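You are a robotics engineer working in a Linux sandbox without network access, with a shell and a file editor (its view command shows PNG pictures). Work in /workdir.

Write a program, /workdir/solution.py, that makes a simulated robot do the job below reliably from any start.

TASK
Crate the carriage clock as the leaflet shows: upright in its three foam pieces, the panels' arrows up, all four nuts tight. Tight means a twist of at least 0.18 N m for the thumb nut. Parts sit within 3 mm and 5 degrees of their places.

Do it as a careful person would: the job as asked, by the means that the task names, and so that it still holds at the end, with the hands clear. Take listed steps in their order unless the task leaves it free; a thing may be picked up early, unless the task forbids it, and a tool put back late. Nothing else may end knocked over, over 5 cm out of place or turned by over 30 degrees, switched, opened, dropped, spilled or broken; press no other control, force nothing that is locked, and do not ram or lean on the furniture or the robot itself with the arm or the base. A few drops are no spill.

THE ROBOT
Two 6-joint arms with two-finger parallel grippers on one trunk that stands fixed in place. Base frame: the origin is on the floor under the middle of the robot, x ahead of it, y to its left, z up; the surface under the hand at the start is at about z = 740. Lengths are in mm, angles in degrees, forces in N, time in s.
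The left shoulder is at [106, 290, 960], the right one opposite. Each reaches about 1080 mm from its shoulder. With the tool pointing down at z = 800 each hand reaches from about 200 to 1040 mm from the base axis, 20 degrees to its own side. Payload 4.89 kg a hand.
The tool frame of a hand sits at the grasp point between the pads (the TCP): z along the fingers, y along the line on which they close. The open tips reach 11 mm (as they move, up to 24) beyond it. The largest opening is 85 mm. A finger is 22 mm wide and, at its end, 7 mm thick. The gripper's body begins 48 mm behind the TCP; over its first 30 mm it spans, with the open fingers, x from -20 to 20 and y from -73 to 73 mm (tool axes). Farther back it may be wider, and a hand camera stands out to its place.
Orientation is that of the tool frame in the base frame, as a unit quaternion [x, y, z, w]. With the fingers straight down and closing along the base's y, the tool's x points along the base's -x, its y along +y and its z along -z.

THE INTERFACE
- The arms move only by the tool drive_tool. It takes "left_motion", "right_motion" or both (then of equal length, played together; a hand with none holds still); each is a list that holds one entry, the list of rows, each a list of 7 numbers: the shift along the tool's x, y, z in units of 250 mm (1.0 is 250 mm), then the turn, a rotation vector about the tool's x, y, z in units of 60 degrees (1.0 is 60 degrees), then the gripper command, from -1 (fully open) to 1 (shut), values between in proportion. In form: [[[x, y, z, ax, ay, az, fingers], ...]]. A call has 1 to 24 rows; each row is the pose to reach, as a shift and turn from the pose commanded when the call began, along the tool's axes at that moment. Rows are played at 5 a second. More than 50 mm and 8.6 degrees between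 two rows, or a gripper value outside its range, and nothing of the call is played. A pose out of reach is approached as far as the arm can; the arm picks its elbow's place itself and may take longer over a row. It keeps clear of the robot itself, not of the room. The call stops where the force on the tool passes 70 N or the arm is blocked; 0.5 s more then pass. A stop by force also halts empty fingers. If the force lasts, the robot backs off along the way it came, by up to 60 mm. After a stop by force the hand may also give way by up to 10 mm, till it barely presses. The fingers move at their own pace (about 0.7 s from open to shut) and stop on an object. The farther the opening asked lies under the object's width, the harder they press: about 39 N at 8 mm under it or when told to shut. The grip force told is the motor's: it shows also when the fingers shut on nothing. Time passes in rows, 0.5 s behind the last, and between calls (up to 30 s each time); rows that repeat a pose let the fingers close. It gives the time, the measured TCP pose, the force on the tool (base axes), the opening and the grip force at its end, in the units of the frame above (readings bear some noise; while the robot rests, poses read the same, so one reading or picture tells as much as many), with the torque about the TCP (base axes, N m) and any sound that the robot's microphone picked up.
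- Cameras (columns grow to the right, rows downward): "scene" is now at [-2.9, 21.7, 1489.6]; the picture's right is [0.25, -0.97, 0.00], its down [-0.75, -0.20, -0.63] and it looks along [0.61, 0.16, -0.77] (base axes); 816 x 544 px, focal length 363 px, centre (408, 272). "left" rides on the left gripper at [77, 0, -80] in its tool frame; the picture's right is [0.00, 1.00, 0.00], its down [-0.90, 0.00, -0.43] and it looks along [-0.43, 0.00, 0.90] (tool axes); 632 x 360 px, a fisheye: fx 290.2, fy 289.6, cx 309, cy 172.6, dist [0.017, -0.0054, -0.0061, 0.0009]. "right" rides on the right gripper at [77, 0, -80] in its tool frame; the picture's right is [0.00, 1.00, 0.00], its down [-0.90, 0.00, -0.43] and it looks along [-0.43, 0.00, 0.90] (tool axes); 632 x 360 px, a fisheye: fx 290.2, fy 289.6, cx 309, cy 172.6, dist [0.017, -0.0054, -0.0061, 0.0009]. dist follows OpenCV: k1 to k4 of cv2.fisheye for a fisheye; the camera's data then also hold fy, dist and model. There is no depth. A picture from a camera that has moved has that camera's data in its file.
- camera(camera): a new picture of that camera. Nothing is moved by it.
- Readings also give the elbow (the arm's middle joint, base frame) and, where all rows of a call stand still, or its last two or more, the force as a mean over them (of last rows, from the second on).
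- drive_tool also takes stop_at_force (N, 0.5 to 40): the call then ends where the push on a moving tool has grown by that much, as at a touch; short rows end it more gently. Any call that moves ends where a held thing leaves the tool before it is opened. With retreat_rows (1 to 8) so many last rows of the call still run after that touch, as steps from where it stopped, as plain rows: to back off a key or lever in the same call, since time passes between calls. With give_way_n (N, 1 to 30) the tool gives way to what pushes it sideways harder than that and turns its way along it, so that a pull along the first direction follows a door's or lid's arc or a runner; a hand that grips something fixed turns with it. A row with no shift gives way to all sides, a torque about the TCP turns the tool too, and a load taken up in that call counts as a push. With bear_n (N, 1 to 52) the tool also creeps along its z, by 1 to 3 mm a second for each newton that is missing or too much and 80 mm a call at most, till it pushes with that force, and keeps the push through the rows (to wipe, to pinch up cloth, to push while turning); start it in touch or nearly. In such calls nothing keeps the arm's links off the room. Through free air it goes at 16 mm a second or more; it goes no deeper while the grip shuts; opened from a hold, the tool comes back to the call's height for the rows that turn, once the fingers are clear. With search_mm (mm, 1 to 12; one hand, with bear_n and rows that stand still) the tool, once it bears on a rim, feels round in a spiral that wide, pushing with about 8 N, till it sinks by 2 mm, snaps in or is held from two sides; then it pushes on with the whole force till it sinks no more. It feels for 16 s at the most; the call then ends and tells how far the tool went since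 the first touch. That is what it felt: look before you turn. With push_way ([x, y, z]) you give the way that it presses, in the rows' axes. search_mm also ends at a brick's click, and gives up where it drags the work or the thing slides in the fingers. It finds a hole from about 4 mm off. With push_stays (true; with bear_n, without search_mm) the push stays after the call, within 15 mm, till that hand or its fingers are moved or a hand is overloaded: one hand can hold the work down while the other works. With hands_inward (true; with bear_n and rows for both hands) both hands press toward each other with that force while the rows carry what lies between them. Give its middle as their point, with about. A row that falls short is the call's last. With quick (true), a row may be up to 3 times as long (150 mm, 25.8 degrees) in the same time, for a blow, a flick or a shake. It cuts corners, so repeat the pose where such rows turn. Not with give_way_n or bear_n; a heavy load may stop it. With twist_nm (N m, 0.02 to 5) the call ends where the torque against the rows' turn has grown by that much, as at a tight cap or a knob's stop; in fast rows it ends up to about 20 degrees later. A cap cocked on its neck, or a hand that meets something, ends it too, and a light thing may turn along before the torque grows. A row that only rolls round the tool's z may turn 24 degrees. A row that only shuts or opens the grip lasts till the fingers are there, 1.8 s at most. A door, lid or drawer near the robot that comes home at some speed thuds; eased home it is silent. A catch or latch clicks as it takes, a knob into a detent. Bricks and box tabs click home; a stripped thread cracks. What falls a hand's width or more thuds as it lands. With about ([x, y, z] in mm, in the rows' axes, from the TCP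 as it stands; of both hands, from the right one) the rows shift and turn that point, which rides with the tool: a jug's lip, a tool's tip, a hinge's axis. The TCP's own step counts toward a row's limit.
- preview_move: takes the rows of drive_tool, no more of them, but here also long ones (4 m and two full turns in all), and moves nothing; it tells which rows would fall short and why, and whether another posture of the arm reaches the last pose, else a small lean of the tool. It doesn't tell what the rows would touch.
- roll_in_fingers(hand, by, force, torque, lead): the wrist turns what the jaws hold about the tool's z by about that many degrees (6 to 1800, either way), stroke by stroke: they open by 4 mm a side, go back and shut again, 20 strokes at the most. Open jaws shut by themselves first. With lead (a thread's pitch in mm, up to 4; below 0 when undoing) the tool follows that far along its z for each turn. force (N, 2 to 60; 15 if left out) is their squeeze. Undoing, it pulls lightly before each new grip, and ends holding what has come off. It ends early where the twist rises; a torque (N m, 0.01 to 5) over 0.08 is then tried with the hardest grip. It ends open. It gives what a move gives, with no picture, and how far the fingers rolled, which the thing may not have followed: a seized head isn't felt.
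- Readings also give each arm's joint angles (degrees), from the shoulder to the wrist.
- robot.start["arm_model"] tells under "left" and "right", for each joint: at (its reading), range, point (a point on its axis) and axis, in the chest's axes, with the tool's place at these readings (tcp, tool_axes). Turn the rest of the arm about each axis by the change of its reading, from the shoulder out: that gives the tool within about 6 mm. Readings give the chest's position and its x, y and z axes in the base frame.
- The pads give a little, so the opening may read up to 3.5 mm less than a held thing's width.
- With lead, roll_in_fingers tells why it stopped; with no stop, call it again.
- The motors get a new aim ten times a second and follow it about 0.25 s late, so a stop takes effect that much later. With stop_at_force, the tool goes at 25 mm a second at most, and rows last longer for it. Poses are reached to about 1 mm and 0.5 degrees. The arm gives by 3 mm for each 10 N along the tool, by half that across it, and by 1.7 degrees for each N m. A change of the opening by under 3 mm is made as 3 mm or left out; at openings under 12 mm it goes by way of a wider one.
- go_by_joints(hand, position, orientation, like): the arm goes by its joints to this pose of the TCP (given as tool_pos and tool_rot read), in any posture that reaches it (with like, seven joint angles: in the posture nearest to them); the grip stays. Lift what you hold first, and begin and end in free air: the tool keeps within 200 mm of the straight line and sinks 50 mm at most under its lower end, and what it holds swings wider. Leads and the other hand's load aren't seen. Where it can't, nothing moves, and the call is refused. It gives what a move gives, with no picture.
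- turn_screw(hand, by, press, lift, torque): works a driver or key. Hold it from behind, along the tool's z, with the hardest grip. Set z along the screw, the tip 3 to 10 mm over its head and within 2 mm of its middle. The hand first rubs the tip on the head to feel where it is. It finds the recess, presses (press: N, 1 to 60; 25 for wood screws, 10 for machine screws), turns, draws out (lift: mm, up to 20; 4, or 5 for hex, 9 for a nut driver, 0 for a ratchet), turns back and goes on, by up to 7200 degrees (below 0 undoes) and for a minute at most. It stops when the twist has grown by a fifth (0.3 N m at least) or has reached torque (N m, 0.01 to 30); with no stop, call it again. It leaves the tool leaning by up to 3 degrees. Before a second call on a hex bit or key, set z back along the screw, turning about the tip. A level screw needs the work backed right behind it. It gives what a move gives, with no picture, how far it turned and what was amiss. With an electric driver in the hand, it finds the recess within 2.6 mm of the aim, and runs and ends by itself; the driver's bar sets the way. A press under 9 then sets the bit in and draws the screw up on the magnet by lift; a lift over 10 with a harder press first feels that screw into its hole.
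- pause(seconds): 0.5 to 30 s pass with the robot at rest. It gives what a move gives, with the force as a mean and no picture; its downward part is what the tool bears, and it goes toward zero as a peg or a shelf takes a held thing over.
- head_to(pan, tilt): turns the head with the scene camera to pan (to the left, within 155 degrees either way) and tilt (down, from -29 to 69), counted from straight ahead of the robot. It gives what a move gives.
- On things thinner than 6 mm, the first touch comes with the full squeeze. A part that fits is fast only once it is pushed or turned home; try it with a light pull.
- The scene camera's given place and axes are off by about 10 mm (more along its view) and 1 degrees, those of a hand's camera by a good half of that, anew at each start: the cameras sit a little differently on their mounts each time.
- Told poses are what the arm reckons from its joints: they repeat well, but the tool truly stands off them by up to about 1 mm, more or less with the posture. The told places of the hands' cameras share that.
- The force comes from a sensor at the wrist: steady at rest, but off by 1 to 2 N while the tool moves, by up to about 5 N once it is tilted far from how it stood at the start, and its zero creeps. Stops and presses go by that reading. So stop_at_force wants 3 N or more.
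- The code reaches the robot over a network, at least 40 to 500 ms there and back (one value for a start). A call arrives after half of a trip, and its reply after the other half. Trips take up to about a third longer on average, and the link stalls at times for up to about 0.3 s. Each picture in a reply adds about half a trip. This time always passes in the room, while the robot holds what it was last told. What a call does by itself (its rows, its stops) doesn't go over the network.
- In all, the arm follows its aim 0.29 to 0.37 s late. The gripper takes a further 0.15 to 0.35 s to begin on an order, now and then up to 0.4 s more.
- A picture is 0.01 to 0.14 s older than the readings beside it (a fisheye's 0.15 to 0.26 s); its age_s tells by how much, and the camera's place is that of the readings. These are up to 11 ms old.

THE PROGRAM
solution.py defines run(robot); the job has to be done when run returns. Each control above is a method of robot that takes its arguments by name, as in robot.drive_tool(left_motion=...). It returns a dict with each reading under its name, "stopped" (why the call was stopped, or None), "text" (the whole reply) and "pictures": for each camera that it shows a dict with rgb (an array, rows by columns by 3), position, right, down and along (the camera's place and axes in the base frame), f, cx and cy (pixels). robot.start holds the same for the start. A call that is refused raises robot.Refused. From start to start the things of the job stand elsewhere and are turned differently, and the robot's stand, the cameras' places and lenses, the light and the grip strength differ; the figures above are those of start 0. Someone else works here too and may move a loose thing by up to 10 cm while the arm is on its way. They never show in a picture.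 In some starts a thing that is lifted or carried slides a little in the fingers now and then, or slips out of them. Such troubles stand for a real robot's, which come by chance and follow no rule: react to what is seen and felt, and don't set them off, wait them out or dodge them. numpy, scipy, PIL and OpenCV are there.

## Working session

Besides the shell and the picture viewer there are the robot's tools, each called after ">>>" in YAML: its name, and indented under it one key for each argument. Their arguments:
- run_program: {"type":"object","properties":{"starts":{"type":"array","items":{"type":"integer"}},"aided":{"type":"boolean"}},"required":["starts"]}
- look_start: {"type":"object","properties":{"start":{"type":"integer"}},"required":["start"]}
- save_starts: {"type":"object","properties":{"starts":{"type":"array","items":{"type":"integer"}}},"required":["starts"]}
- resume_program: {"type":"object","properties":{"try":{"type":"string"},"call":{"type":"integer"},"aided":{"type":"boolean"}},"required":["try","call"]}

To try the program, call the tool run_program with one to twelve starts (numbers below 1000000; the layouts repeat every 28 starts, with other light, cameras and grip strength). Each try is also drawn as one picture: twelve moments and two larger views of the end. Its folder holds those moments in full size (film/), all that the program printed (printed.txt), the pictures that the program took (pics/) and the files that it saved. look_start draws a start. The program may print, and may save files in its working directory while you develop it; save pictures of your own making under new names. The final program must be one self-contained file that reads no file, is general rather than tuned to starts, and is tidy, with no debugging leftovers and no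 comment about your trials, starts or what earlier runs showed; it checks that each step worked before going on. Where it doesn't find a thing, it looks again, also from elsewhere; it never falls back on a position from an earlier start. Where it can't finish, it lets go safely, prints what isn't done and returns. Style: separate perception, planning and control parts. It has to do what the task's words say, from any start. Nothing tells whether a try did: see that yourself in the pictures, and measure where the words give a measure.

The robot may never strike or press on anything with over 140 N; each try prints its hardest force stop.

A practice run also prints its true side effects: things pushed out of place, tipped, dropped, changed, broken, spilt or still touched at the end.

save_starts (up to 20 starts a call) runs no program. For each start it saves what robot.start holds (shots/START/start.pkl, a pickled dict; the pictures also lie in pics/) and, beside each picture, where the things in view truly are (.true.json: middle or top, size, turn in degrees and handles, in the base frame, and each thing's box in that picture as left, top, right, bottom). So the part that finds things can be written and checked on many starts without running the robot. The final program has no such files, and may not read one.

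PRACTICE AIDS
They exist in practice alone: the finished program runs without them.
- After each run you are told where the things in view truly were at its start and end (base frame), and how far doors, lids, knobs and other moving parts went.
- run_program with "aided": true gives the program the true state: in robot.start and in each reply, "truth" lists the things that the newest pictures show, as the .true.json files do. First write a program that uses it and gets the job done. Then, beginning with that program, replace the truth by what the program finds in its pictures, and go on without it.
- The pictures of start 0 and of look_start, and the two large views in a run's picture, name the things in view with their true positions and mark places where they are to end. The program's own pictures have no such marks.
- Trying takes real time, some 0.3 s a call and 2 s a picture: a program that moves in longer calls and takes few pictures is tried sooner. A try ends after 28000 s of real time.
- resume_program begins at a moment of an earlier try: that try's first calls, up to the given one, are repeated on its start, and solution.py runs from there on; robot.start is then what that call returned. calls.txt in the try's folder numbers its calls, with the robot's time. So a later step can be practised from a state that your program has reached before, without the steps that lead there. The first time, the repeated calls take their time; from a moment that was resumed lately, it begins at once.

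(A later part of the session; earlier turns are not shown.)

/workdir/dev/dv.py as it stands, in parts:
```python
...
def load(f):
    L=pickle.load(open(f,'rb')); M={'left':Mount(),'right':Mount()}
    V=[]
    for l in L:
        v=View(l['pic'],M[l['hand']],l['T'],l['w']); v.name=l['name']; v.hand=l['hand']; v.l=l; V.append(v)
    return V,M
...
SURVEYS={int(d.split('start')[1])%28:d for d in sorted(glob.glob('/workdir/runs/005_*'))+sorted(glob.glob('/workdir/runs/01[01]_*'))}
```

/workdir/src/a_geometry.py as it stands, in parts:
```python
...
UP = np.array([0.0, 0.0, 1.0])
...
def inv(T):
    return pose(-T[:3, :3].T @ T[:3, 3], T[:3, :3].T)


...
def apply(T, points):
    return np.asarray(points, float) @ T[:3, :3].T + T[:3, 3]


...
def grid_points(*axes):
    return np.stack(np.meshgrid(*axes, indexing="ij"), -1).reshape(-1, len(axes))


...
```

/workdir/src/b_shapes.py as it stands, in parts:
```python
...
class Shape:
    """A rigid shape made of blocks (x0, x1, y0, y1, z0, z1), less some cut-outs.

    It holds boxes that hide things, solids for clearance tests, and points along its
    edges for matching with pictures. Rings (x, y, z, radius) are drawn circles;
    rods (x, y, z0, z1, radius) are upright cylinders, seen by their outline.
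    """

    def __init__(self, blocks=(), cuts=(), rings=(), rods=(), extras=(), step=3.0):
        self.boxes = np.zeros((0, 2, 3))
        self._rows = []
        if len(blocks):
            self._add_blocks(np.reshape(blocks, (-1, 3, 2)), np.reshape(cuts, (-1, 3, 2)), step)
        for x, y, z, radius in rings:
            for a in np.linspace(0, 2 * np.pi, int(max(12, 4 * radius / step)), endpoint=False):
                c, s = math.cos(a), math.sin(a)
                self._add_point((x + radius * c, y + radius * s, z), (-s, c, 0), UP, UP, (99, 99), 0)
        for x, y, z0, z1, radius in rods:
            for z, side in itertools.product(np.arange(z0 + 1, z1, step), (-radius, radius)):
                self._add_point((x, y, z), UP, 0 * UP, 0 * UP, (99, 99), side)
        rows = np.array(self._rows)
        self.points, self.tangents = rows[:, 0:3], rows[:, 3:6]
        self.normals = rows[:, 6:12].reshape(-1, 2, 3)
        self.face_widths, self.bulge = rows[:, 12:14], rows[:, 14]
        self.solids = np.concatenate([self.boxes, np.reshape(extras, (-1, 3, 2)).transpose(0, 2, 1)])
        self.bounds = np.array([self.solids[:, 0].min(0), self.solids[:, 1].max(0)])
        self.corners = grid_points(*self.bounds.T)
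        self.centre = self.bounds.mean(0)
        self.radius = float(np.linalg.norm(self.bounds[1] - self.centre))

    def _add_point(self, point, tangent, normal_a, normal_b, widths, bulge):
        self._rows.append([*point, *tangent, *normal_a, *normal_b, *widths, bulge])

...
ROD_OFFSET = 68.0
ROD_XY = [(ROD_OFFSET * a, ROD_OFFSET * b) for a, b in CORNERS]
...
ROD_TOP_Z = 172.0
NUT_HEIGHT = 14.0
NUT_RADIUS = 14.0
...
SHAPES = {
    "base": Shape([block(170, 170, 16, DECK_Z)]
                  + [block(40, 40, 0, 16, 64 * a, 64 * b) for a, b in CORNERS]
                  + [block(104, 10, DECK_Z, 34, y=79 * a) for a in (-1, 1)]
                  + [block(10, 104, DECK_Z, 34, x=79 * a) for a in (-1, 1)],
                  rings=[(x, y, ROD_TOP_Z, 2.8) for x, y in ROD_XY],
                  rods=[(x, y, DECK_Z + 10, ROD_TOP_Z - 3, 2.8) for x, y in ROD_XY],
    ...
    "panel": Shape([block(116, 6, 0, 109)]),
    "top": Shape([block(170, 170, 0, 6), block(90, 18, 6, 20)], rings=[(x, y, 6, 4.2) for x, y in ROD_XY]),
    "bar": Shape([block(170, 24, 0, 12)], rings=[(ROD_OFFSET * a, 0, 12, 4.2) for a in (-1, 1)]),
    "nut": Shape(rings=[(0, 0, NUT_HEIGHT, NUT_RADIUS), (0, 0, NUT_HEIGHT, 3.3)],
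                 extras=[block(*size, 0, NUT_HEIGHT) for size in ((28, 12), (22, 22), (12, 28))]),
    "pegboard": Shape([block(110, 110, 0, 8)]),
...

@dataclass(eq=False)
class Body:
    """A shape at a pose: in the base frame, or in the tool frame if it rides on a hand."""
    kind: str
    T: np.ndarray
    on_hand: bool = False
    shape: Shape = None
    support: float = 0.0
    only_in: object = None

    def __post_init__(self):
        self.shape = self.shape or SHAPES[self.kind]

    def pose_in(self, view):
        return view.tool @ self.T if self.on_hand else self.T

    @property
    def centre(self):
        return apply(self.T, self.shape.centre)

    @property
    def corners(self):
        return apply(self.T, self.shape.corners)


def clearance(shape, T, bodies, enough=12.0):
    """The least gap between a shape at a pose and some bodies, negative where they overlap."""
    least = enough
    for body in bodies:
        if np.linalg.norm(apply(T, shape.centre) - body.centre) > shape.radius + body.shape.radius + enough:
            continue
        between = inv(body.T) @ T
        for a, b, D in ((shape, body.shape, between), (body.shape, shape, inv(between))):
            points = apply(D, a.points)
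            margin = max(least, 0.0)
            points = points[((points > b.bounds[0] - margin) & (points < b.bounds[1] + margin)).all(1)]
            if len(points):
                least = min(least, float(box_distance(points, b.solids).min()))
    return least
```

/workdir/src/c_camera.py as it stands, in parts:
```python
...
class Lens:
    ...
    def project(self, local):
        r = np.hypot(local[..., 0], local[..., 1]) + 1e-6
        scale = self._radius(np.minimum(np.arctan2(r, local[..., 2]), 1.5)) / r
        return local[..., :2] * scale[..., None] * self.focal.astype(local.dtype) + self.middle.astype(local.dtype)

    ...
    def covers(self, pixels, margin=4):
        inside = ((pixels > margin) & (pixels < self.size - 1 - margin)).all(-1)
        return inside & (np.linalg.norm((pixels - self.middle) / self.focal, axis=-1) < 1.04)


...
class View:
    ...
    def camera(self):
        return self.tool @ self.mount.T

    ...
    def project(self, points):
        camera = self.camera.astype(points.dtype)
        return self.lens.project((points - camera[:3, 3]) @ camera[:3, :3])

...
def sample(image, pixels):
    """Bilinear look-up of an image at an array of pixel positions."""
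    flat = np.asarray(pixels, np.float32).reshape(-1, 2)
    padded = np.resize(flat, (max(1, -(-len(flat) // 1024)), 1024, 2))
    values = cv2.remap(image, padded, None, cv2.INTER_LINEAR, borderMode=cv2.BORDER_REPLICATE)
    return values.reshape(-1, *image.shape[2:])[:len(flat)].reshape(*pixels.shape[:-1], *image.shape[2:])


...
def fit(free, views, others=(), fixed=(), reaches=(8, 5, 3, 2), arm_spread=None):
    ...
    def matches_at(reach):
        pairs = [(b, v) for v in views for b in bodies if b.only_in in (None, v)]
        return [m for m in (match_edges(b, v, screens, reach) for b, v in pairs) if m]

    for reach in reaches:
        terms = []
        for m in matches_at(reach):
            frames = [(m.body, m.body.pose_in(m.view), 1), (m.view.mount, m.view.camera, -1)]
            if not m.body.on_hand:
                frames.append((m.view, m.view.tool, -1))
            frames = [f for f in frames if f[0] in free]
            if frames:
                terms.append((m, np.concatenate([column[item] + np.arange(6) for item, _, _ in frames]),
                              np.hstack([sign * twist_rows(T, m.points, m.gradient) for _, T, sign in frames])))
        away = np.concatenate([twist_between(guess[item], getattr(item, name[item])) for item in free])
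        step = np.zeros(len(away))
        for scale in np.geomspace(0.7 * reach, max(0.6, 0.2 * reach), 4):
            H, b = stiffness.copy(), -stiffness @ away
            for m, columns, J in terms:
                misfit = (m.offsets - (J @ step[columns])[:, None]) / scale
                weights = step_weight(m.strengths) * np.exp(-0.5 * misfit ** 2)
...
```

View /tmp/b.png

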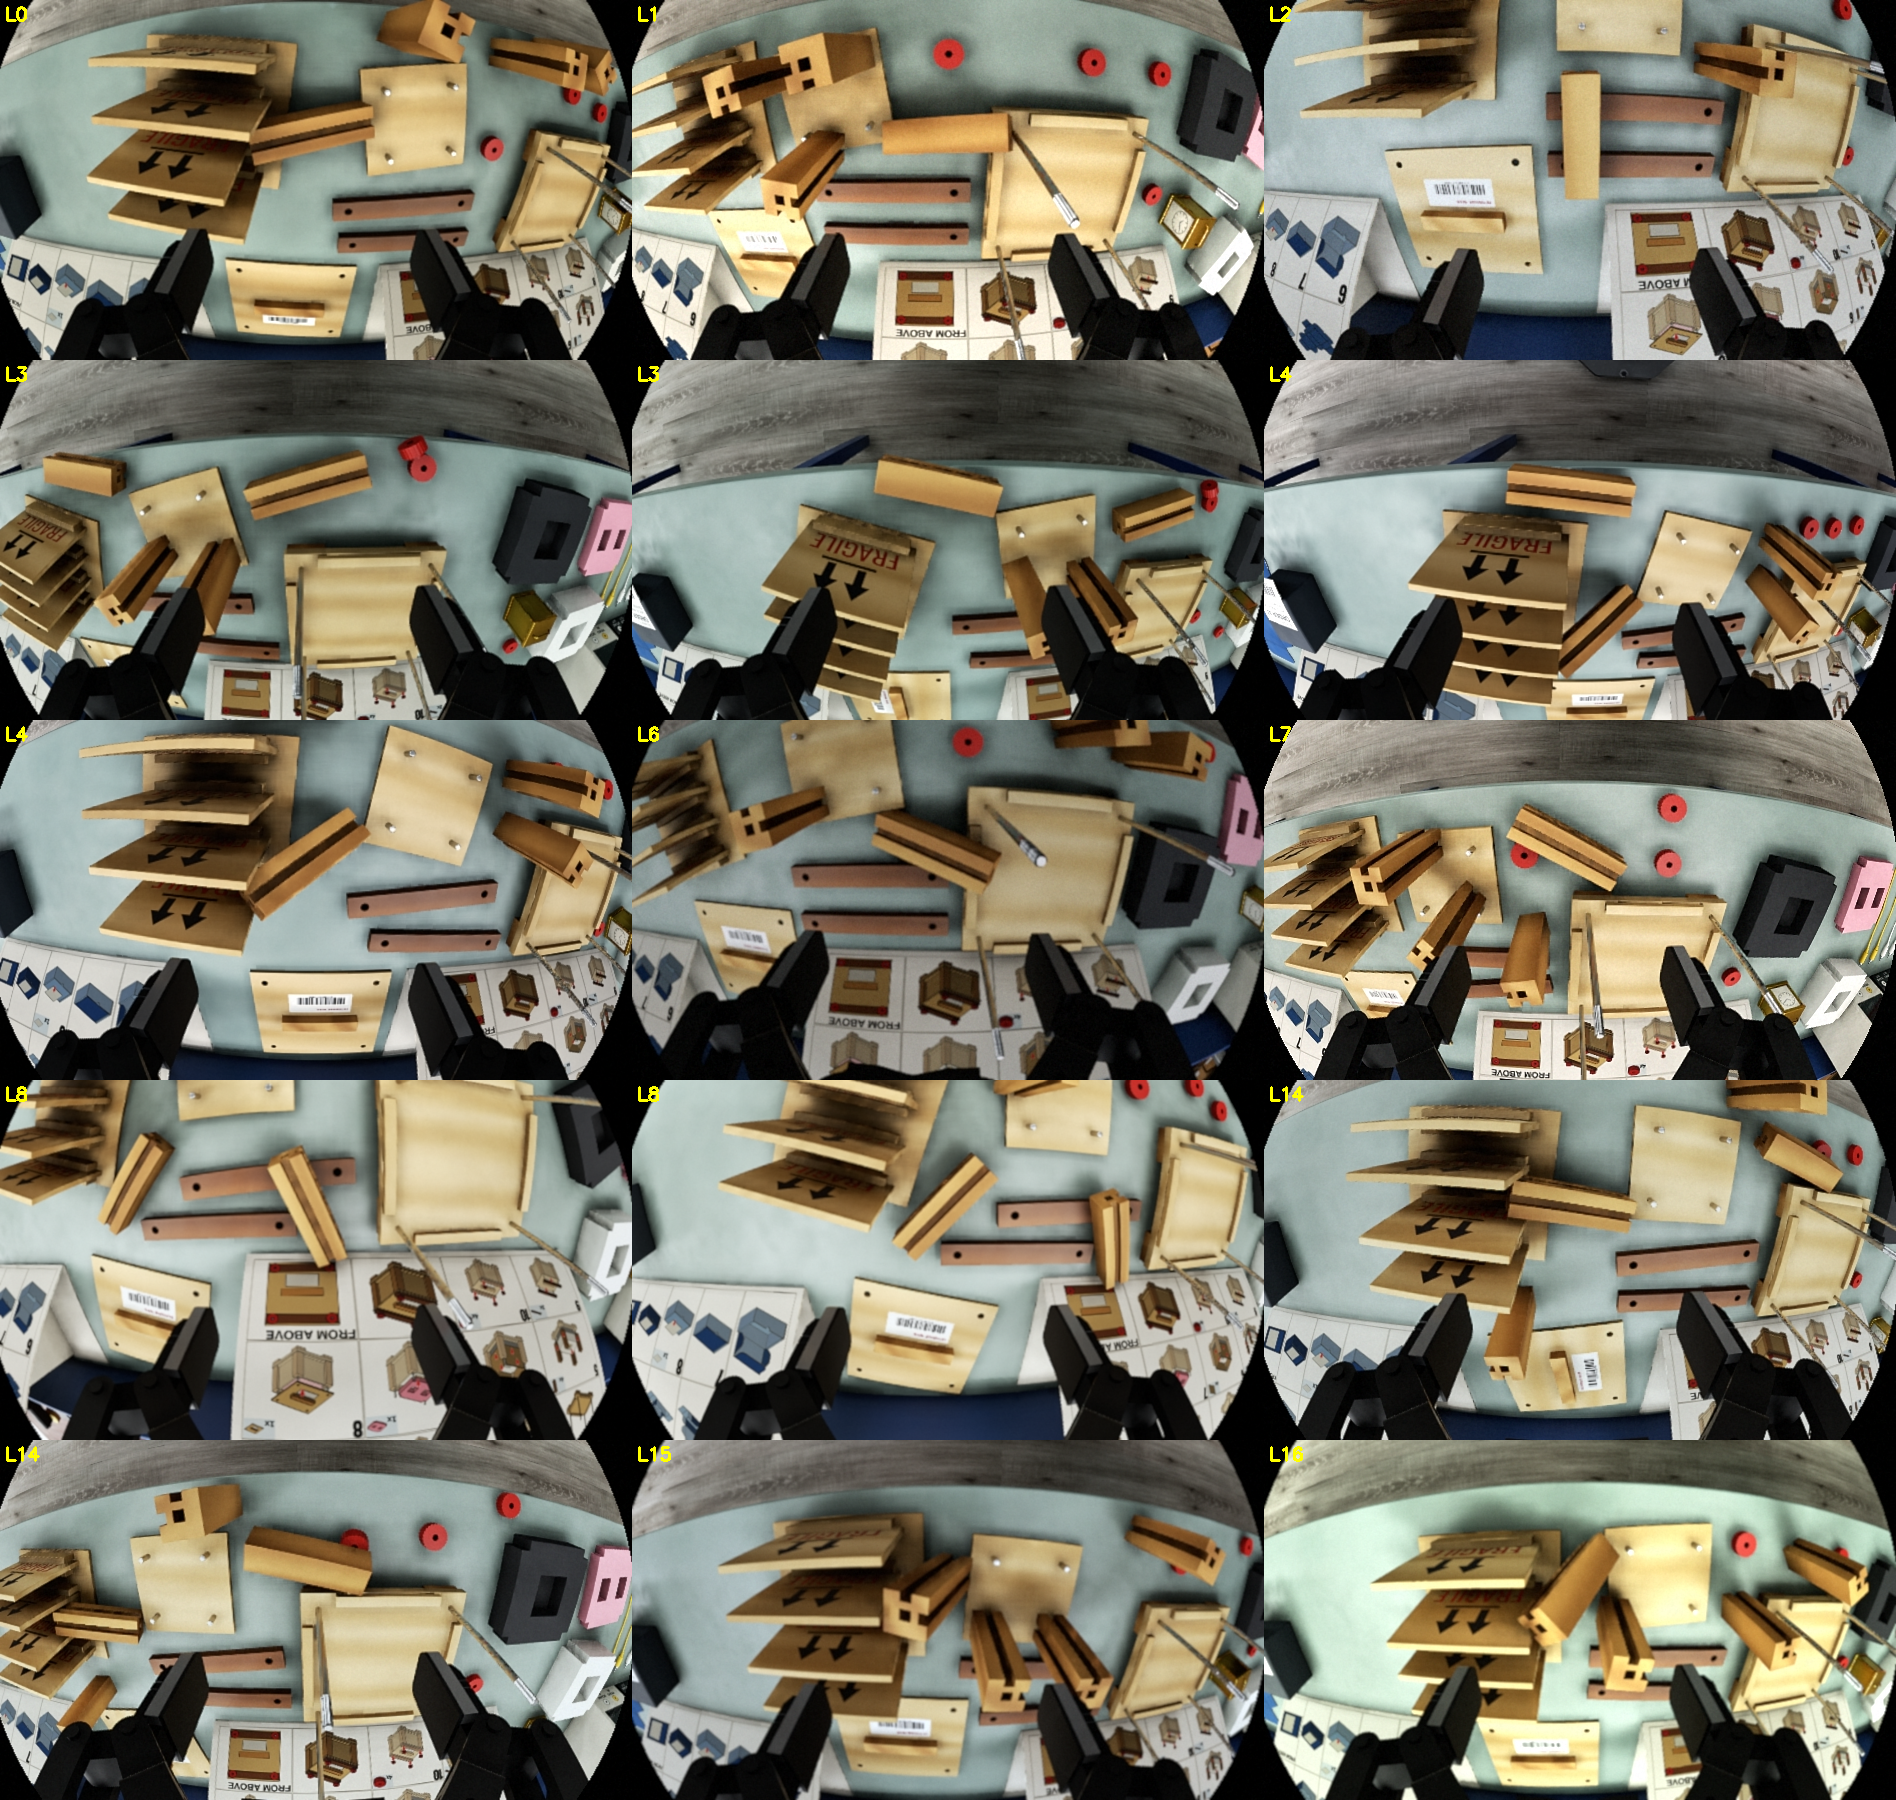

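View /tmp/a.png

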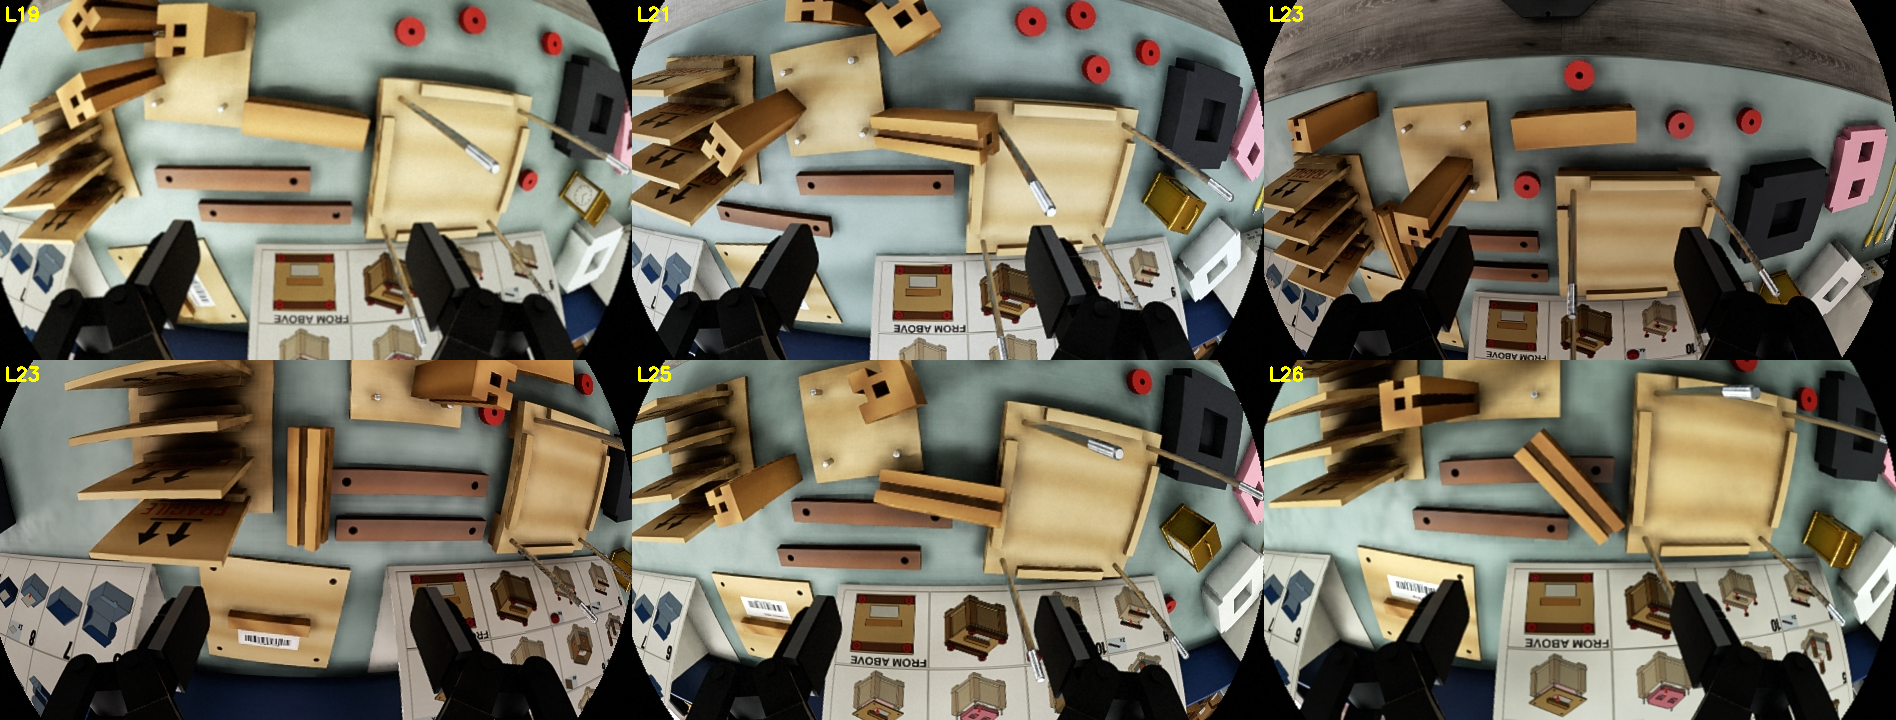

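```bash
cd /workdir && python3 - <<'E'
import re
p='src/b_shapes.py'; s=open(p).read()
s=s.replace('''    It holds boxes that hide things, solids for clearance tests, and points along its
    edges for matching with pictures. Rings (x, y, z, radius) are drawn circles;
    rods (x, y, z0, z1, radius) are upright cylinders, seen by their outline.
    """
''','''    It holds boxes that hide things, solids for clearance tests, and points along its
    edges for matching with pictures. Rings (x, y, z, radius, facing) are circular edges
    of a face that looks up (1) or down (-1), a hole's with a negative radius;
    rods (x, y, z0, z1, radius) are upright cylinders, seen by their outline.
    """
''')
s=s.replace('''        for x, y, z, radius in rings:
            for a in np.linspace(0, 2 * np.pi, int(max(12, 4 * radius / step)), endpoint=False):
                c, s = math.cos(a), math.sin(a)
                self._add_point((x + radius * c, y + radius * s, z), (-s, c, 0), UP, UP, (99, 99), 0)
''','''        for x, y, z, radius, facing in rings:
            for a in np.linspace(0, 2 * np.pi, int(max(12, 7 * radius / step)), endpoint=False):
                c, s = math.cos(a), math.sin(a)
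                wall = (c, s, 0) if radius > 0 else facing * UP
                self._add_point((x + radius * c, y + radius * s, z), (-s, c, 0), facing * UP, wall, (99, 99), 0)
''')
s=s.replace("rings=[(x, y, ROD_TOP_Z, 2.8) for x, y in ROD_XY]","rings=[(x, y, ROD_TOP_Z, -2.8, 1) for x, y in ROD_XY]")
s=s.replace("rings=[(x, y, 6, 4.2) for x, y in ROD_XY]","rings=[(x, y, 6, -4.2, 1) for x, y in ROD_XY]")
s=s.replace("rings=[(ROD_OFFSET * a, 0, 12, 4.2) for a in (-1, 1)]","rings=[(ROD_OFFSET * a, 0, 12, -4.2, 1) for a in (-1, 1)]")
s=s.replace('''Shape(rings=[(0, 0, NUT_HEIGHT, NUT_RADIUS), (0, 0, NUT_HEIGHT, 3.3)],
''','''Shape(rings=[(0, 0, z, radius, facing) for z, facing in ((0, -1), (NUT_HEIGHT, 1))
                        for radius in (NUT_RADIUS, -3.3)],
                 rods=[(0, 0, 1, NUT_HEIGHT, NUT_RADIUS)],
''')
old=s[s.index('@dataclass(eq=False)\nclass Body'):s.index('def clearance')]
s=s.replace(old,'''@dataclass(eq=False)
class Body:
    """A shape at a pose T: in the base frame, in the frame of the body it sits on, or in a hand's tool frame."""
    kind: str
    T: np.ndarray
    on_hand: bool = False
    shape: Shape = None
    sits_on: object = None
    support: float = 0.0
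    only_in: object = None

    def __post_init__(self):
        self.shape = self.shape or SHAPES[self.kind]

    @property
    def world(self):
        return self.sits_on.T @ self.T if self.sits_on else self.T

    def pose_in(self, view):
        return view.tool @ self.T if self.on_hand else self.world

    @property
    def centre(self):
        return apply(self.world, self.shape.centre)

    @property
    def corners(self):
        return apply(self.world, self.shape.corners)


''')
s=s.replace("between = inv(body.T) @ T","between = inv(body.world) @ T")
open(p,'w').write(s)
p='src/c_camera.py'; s=open(p).read()
s=s.replace('''            if not m.body.on_hand:
                frames.append((m.view, m.view.tool, -1))
''','''            if not m.body.on_hand:
                frames.append((m.view, m.view.tool, -1))
            if m.body.sits_on:
                frames.append((m.body.sits_on, m.body.sits_on.T, 1))
''')
open(p,'w').write(s)
E
cat > /tmp/s4.py <<'E'
from dv import *
print(cv2.__version__)
for s in range(28):
    V,M=load(SURVEYS[s]+'/log.pkl'); o=[]
    for h in M:
        P=[]
        for v in V:
            if v.hand!=h or v.name[0]!='s': continue
            pts=grid_points(np.arange(480,680,8.),np.arange(-450,650,8.),[740.]); px=v.project(pts)
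            ok=v.lens.covers(px)&(np.linalg.norm(pts[:,:2]-v.camera[:2,3],axis=1)<300)
            c=np.log(sample(cv2.blur(v.rgb,(3,3)),px[ok])+12.)
            P.append(np.column_stack([c[:,0]-c[:,1],c[:,2]-c[:,1],c.mean(1)]))
        P=np.vstack(P); P=P[P[:,2]>4.4]
        H,a,b=np.histogram2d(P[:,0],P[:,1],np.arange(-.4,.4,.01)); H=ndimage.gaussian_filter(H,2)
        i,j=np.unravel_index(H.argmax(),H.shape); n=(np.abs(P[:,:2]-(a[i]+.005,b[j]+.005))<.05).all(1)
        o.append('%s %.2f %.2f share %.2f m %.2f..%.2f'%(h[0],a[i]+.005,b[j]+.005,n.mean(),*np.percentile(P[n,2],[3,97])))
    print(s,*o)
E
dev/py /tmp/s4.py
```

```text
4.12.0
0 l -0.10 -0.03 share 0.56 m 4.51..5.37 r -0.11 -0.06 share 0.64 m 4.62..5.28
1 l -0.10 -0.04 share 0.62 m 4.62..5.42 r -0.08 -0.06 share 0.39 m 4.54..5.40
2 l -0.06 -0.01 share 0.59 m 4.74..5.57 r -0.09 -0.00 share 0.38 m 4.57..5.27
3 l -0.11 -0.04 share 0.64 m 4.54..5.33 r -0.13 -0.04 share 0.55 m 4.54..5.28
4 l -0.15 0.04 share 0.42 m 4.54..5.37 r -0.10 -0.01 share 0.58 m 4.67..5.36
5 l -0.09 -0.08 share 0.46 m 4.47..5.22 r -0.09 -0.04 share 0.61 m 4.56..5.18
6 l -0.07 -0.05 share 0.58 m 4.58..5.51 r -0.11 -0.02 share 0.56 m 4.48..5.16
7 l -0.08 -0.02 share 0.68 m 4.64..5.24 r -0.07 -0.05 share 0.47 m 4.64..5.37
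8 l -0.04 -0.03 share 0.65 m 4.65..5.58 r -0.07 -0.03 share 0.43 m 4.68..5.45
9 l -0.09 -0.00 share 0.62 m 4.54..5.27 r -0.11 0.01 share 0.47 m 4.60..5.29
10 l -0.07 -0.05 share 0.51 m 4.49..5.26 r -0.08 -0.05 share 0.49 m 4.54..5.22
11 l -0.13 -0.02 share 0.65 m 4.62..5.39 r -0.13 -0.06 share 0.39 m 4.53..5.21
12 l -0.08 -0.06 share 0.63 m 4.46..5.25 r -0.06 -0.08 share 0.44 m 4.48..5.15
13 l -0.07 -0.04 share 0.69 m 4.55..5.31 r -0.08 -0.07 share 0.62 m 4.59..5.34
14 l -0.05 -0.03 share 0.46 m 4.62..5.42 r -0.09 -0.02 share 0.42 m 4.65..5.40
15 l -0.07 -0.03 share 0.65 m 4.56..5.25 r -0.10 -0.02 share 0.45 m 4.58..5.26
16 l -0.10 -0.05 share 0.64 m 4.59..5.34 r -0.12 -0.10 share 0.38 m 4.69..5.48
17 l -0.16 -0.00 share 0.67 m 4.48..5.19 r -0.15 -0.01 share 0.57 m 4.47..5.08
18 l -0.10 -0.01 share 0.52 m 4.56..5.37 r -0.09 -0.02 share 0.44 m 4.65..5.35
19 l -0.02 -0.07 share 0.66 m 4.68..5.42 r -0.08 -0.05 share 0.59 m 4.89..5.51
20 l -0.07 -0.08 share 0.55 m 4.45..5.16 r -0.13 -0.04 share 0.50 m 4.49..5.12
21 l -0.08 -0.00 share 0.62 m 4.71..5.52 r -0.09 -0.00 share 0.46 m 4.64..5.46
22 l -0.10 -0.01 share 0.49 m 4.51..5.27 r -0.13 0.03 share 0.39 m 4.53..5.23
23 l -0.10 -0.00 share 0.51 m 4.50..5.30 r -0.05 -0.04 share 0.44 m 4.51..5.13
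24 l -0.11 -0.00 share 0.57 m 4.66..5.37 r -0.22 0.05 share 0.42 m 4.74..5.52
25 l -0.12 -0.02 share 0.53 m 4.50..5.33 r -0.10 -0.04 share 0.55 m 4.61..5.35
26 l -0.12 -0.05 share 0.54 m 4.47..5.19 r -0.12 -0.06 share 0.57 m 4.58..5.39
27 l -0.13 0.04 share 0.43 m 4.91..5.49 r -0.12 0.04 share 0.55 m 4.80..5.32
```

```bash
cd /workdir && grep -n "sits_on" src/*.py | head; ls src; dev/py - <<'E'
import pickle,numpy as np
np.set_printoptions(suppress=True,precision=1,linewidth=170)
s=pickle.load(open('/workdir/runs/010_start12/start.pkl','rb'))
m=s['arm_model']['right']
for k in m: print(k,np.array(m[k]).tolist())
print(s['chest position'],s['right_elbow'],s['right_tool_pos'])
E
grep -n "w \(2[0-9]\|3[0-9]\|4[0-9]\)" runs/007_start9/log.txt | cut -c1-190 | sed -n 1,60p
```

```text
src/b_shapes.py:187:    sits_on: object = None
src/b_shapes.py:196:        return self.sits_on.T @ self.T if self.sits_on else self.T
src/c_camera.py:269:            if m.body.sits_on:
src/c_camera.py:270:                frames.append((m.body.sits_on, m.body.sits_on.T, 1))
a_geometry.py
b_shapes.py
c_camera.py
e_reach.py
g_routes.py
h_control.py
at [-1.89, 0.99, 0.0, 108.41, 109.4, 90.03, -1.91]
range [[-170.0, 170.0], [-95.0, 112.0], [0.0, 0.0], [2.0, 164.0], [-66.0, 273.0], [-170.0, 170.0], [-175.0, 175.0]]
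point [[60.0, -420.0, 0.0], [64.5, -282.1, 0.0], [64.5, -282.1, 0.0], [67.5, -413.2, 424.9], [437.1, -425.4, 294.8], [441.3, -298.5, 294.8], [541.2, -301.8, 194.8]]
axis [[0.0, 0.0, 1.0], [0.0329, 0.9995, 0.0], [0.0, 0.0, 0.0], [0.0329, 0.9995, 0.0], [-0.0329, -0.9995, 0.0], [-0.9995, 0.0329, -0.0001], [0.0001, -0.0005, -1.0]]
slides [False, False, False, False, False, False, False]
tcp [541.2, -301.9, 52.7]
tool_axes [[-1.0, -0.0005, -0.0001], [-0.0005, 1.0, -0.0005], [0.0001, -0.0005, -1.0]]
[0.1, 0.0, 960.0] [67.9, -413.1, 1385.0] [541.2, -301.7, 1012.5]
130:   #78 drive l  2 t 88.2 [508.7, 257.2, 778.7] F [0.8, 0.1, 0.1] M [-0.04, 0.09, 0.01] w 36.4 0.7 stopped in row 2 (left hand): the held thing left the tool; the commanded pose is now th
131:   #79 drive l  7 t 90.4 [509.0, 257.2, 803.2] F [0.2, 0.4, -0.4] M [-0.07, 0.01, -0.03] w 36.4 1.2  
134:   #82 drive l  6 t 95.1 [507.9, 257.1, 779.9] F [0.1, -0.1, 0.1] M [-0.02, -0.01, 0.0] w 36.4 1.1  
140:   #88 drive l  2 t 103.8 [508.4, 257.1, 779.5] F [0.1, 0.5, 0.4] M [-0.04, 0.04, 0.0] w 34.8 2.3  
141:   #89 drive l  7 t 106.0 [508.5, 257.0, 804.0] F [0.5, 0.3, -0.7] M [-0.06, 0.07, -0.02] w 34.8 0.8  
144:   #92 drive l  7 t 110.8 [508.4, 256.9, 780.0] F [0.5, 0.4, -0.2] M [-0.09, 0.03, 0.0] w 34.8 0.8  
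145:   #93 drive l  2 t 112.4 [508.4, 256.9, 780.0] F [0.4, 0.3, -0.1] M [-0.06, 0.02, 0.01] w 49.7 0.1  
146:   #94 drive l  4 t 114.0 [508.0, 256.9, 819.8] F [0.3, -0.1, -0.3] M [-0.01, 0.04, -0.03] w 49.7 0.0  
148:   #96 drive l  4 t 115.7 [507.9, 256.6, 804.1] F [0.6, 0.4, -0.2] M [-0.03, 0.05, -0.01] w 49.7 0.1  
149:   #97 drive l  6 t 117.7 [508.0, 256.8, 779.3] F [0.5, -0.2, -0.3] M [0.02, 0.06, -0.01] w 49.7 0.0  
150:   #98 drive l  2 t 120.5 [507.9, 256.8, 778.8] F [0.7, -0.3, 0.1] M [0.03, 0.09, 0.0] w 36.4 0.9 stopped in row 2 (left hand): the held thing left the tool; the commanded pose is now th
151:   #99 drive l  7 t 122.3 [508.0, 256.7, 803.6] F [0.7, -0.1, -0.1] M [-0.01, 0.1, -0.04] w 22.4 0.0 stopped in row 7 (left hand): the held thing left the tool; the commanded pose is now
154:   #102 drive l  6 t 127.7 [507.4, 256.3, 784.4] F [-4.0, -0.5, 15.5] M [0.17, 0.06, -0.01] w 32.0 2.0  
161:   #109 drive l  2 t 138.0 [500.1, 297.6, 779.0] F [0.0, -0.1, 0.2] M [-0.01, -0.01, -0.01] w 22.4 0.1  
162:   #110 drive l  2 t 139.9 [500.1, 297.6, 779.1] F [-0.1, -0.2, 0.7] M [0.01, -0.02, -0.01] w 25.6 0.2  
163:   #111 drive l  2 t 141.5 [500.1, 297.6, 779.1] F [0.0, -0.2, 0.4] M [0.0, -0.01, 0.0] w 29.2 0.1  
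164:   #112 drive l  2 t 142.8 [500.1, 297.6, 778.8] F [0.0, 0.0, 2.3] M [0.01, -0.03, -0.02] w 34.8 0.0  
165:   #113 drive l  2 t 144.7 [500.1, 297.6, 778.7] F [0.2, -0.1, 0.1] M [-0.01, 0.01, 0.0] w 38.7 0.1  
166:   #114 drive l  2 t 146.6 [500.1, 297.5, 778.7] F [0.1, -0.2, 0.2] M [0.0, 0.0, 0.0] w 40.8 0.1  
167:   #115 drive l  7 t 148.8 [500.7, 297.7, 803.1] F [0.7, 0.2, -0.2] M [-0.06, 0.1, -0.01] w 40.8 0.1  
169:   #117 drive l  6 t 150.8 [500.0, 297.1, 780.0] F [1.0, -0.2, -0.4] M [0.01, 0.14, -0.02] w 40.8 0.1  
172:   #120 drive l  13 t 158.3 [642.6, 386.5, 1040.3] F [0.2, -0.5, -0.2] M [0.04, 0.01, -0.01] w 49.7 0.0  
173:   #121 drive l  13 t 161.7 [756.6, 457.6, 844.5] F [0.7, 0.1, 0.1] M [-0.04, 0.1, -0.03] w 49.7 0.1  
174:   #122 drive l  1 t 162.6 [756.6, 457.6, 844.6] F [0.8, 0.1, 0.4] M [-0.05, 0.09, -0.02] w 49.7 0.0  
175:   #123 drive l  1 t 163.6 [756.7, 456.4, 845.6] F [0.3, 0.1, 0.0] M [-0.03, 0.02, -0.02] w 49.7 0.2  
176:   #124 drive l  1 t 164.7 [756.7, 456.6, 845.0] F [0.7, 0.1, -0.3] M [-0.03, 0.08, 0.0] w 49.7 0.0  
178:   #126 drive l  4 t 166.4 [757.1, 456.4, 830.4] F [0.0, -0.1, 0.1] M [0.02, -0.03, -0.01] w 49.7 0.0  
179:   #127 drive l  6 t 168.4 [757.1, 455.6, 805.2] F [0.6, 0.1, 0.6] M [-0.04, 0.05, -0.03] w 49.7 0.1  
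180:   #128 drive l  2 t 170.0 [757.1, 455.5, 805.2] F [0.6, 0.3, 0.7] M [-0.06, 0.07, -0.02] w 36.0 0.6  
181:   #129 drive l  7 t 172.2 [756.6, 455.2, 830.2] F [0.8, 0.2, -1.1] M [-0.07, 0.12, -0.01] w 36.0 1.0  
184:   #132 drive l  7 t 177.1 [756.9, 455.1, 806.1] F [0.6, -0.4, -0.1] M [0.01, 0.06, -0.01] w 36.0 1.0  
190:   #138 drive l  2 t 185.5 [757.0, 455.7, 806.7] F [0.6, -0.5, 0.8] M [0.03, 0.06, 0.01] w 34.8 2.5  
191:   #139 drive l  7 t 187.6 [756.8, 455.4, 831.1] F [0.2, 0.0, -0.8] M [-0.04, 0.0, -0.01] w 34.5 1.3  
194:   #142 drive l  7 t 192.5 [757.4, 455.6, 806.7] F [0.5, -0.4, 0.8] M [0.01, 0.06, -0.01] w 34.5 0.8  
200:   #148 drive l  2 t 202.1 [757.7, 455.3, 805.8] F [0.8, 0.4, 0.1] M [-0.09, 0.1, 0.03] w 34.8 8.9 stopped in row 2 (left hand): the held thing left the tool; the commanded pose is now t
201:   #149 drive l  7 t 204.3 [757.5, 455.3, 830.8] F [1.0, 0.0, -1.0] M [-0.01, 0.13, -0.03] w 32.0 3.2  
204:   #152 drive l  7 t 209.2 [757.6, 455.1, 806.1] F [1.0, 0.0, 0.4] M [-0.04, 0.16, 0.01] w 32.0 3.7  
205:   #153 drive l  2 t 210.9 [757.6, 455.1, 806.1] F [0.8, -0.1, 0.1] M [-0.03, 0.11, 0.0] w 49.7 0.2  
206:   #154 drive l  4 t 212.5 [758.2, 455.1, 846.2] F [0.4, 0.0, -0.2] M [0.0, 0.03, -0.02] w 49.7 0.1  
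211:   #159 drive l  2 t 218.9 [773.5, 496.8, 806.4] F [0.3, 0.0, 0.3] M [-0.03, 0.01, -0.01] w 21.6 0.0  
212:   #160 drive l  2 t 220.5 [773.5, 496.9, 806.4] F [0.4, 0.1, 0.4] M [-0.03, 0.02, 0.0] w 25.2 0.1  
213:   #161 drive l  2 t 221.9 [773.5, 496.9, 806.3] F [0.1, 0.0, 0.1] M [-0.02, -0.01, -0.01] w 30.0 0.1  
214:   #162 drive l  2 t 223.4 [773.5, 496.9, 806.3] F [0.2, -0.2, 0.1] M [0.0, -0.01, -0.01] w 34.5 0.1  
215:   #163 drive l  2 t 225.6 [773.6, 496.9, 806.1] F [0.2, 0.0, 0.1] M [-0.03, -0.01, -0.01] w 38.4 0.1  
216:   #164 drive l  2 t 227.4 [773.6, 496.9, 806.0] F [0.3, 0.0, 0.1] M [-0.04, 0.01, 0.0] w 40.8 0.1  
217:   #165 drive l  7 t 229.6 [773.1, 496.7, 831.2] F [0.3, -0.2, -0.8] M [0.0, 0.03, -0.02] w 40.8 0.1  
219:   #167 drive l  7 t 231.9 [773.6, 497.0, 806.4] F [0.0, -0.1, -0.3] M [-0.02, 0.0, 0.01] w 40.8 0.1  
222:   #170 drive l  13 t 238.8 [662.7, 370.6, 1039.9] F [0.2, 0.4, -0.1] M [-0.07, 0.02, -0.04] w 43.6 0.1  
223:   #171 drive l  13 t 242.2 [475.0, 154.7, 1000.7] F [0.6, 0.1, -0.3] M [-0.06, 0.06, -0.01] w 43.6 0.0  
224:   #172 drive l  1 t 243.2 [474.2, 155.7, 999.5] F [0.4, -0.1, -0.4] M [0.0, 0.02, 0.02] w 43.6 0.1  
225:   #173 drive l  1 t 244.2 [474.3, 155.3, 1000.7] F [0.3, -0.1, -0.1] M [0.0, 0.02, 0.0] w 43.6 0.1  
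226:   #174 drive l  1 t 245.1 [474.2, 155.5, 999.7] F [0.4, -0.1, 0.0] M [-0.01, 0.02, 0.0] w 43.6 0.1  
228:   #176 drive l  12 t 248.6 [435.5, 173.8, 826.1] F [0.6, 0.2, -0.3] M [-0.08, 0.07, -0.01] w 43.6 0.0  
229:   #177 drive l  1 t 249.6 [434.7, 173.4, 825.4] F [0.5, -0.4, 0.2] M [0.04, 0.06, -0.01] w 43.6 0.0  
230:   #178 drive l  1 t 250.6 [435.0, 173.5, 825.3] F [0.7, -0.4, 0.3] M [0.03, 0.07, -0.01] w 43.6 0.0  
231:   #179 drive l  1 t 251.5 [434.9, 173.8, 826.3] F [0.7, -0.1, 0.1] M [0.0, 0.1, 0.0] w 43.6 0.1  
234:   #181 drive l  12 t 254.9 [437.0, 174.6, 791.1] F [0.7, -0.1, 0.3] M [0.0, 0.09, -0.02] w 43.6 0.0  
235:   #182 drive l  1 t 255.9 [436.4, 173.7, 790.4] F [0.6, 0.0, 0.2] M [0.0, 0.08, 0.01] w 43.6 0.2  
236:   #183 drive l  1 t 256.8 [436.6, 173.7, 790.7] F [0.4, -0.2, 0.3] M [0.02, 0.06, 0.0] w 43.6 0.1  
237:   #184 drive l  1 t 257.8 [437.1, 174.0, 791.2] F [0.5, 0.3, 0.0] M [-0.06, 0.06, -0.01] w 43.6 0.0  
```

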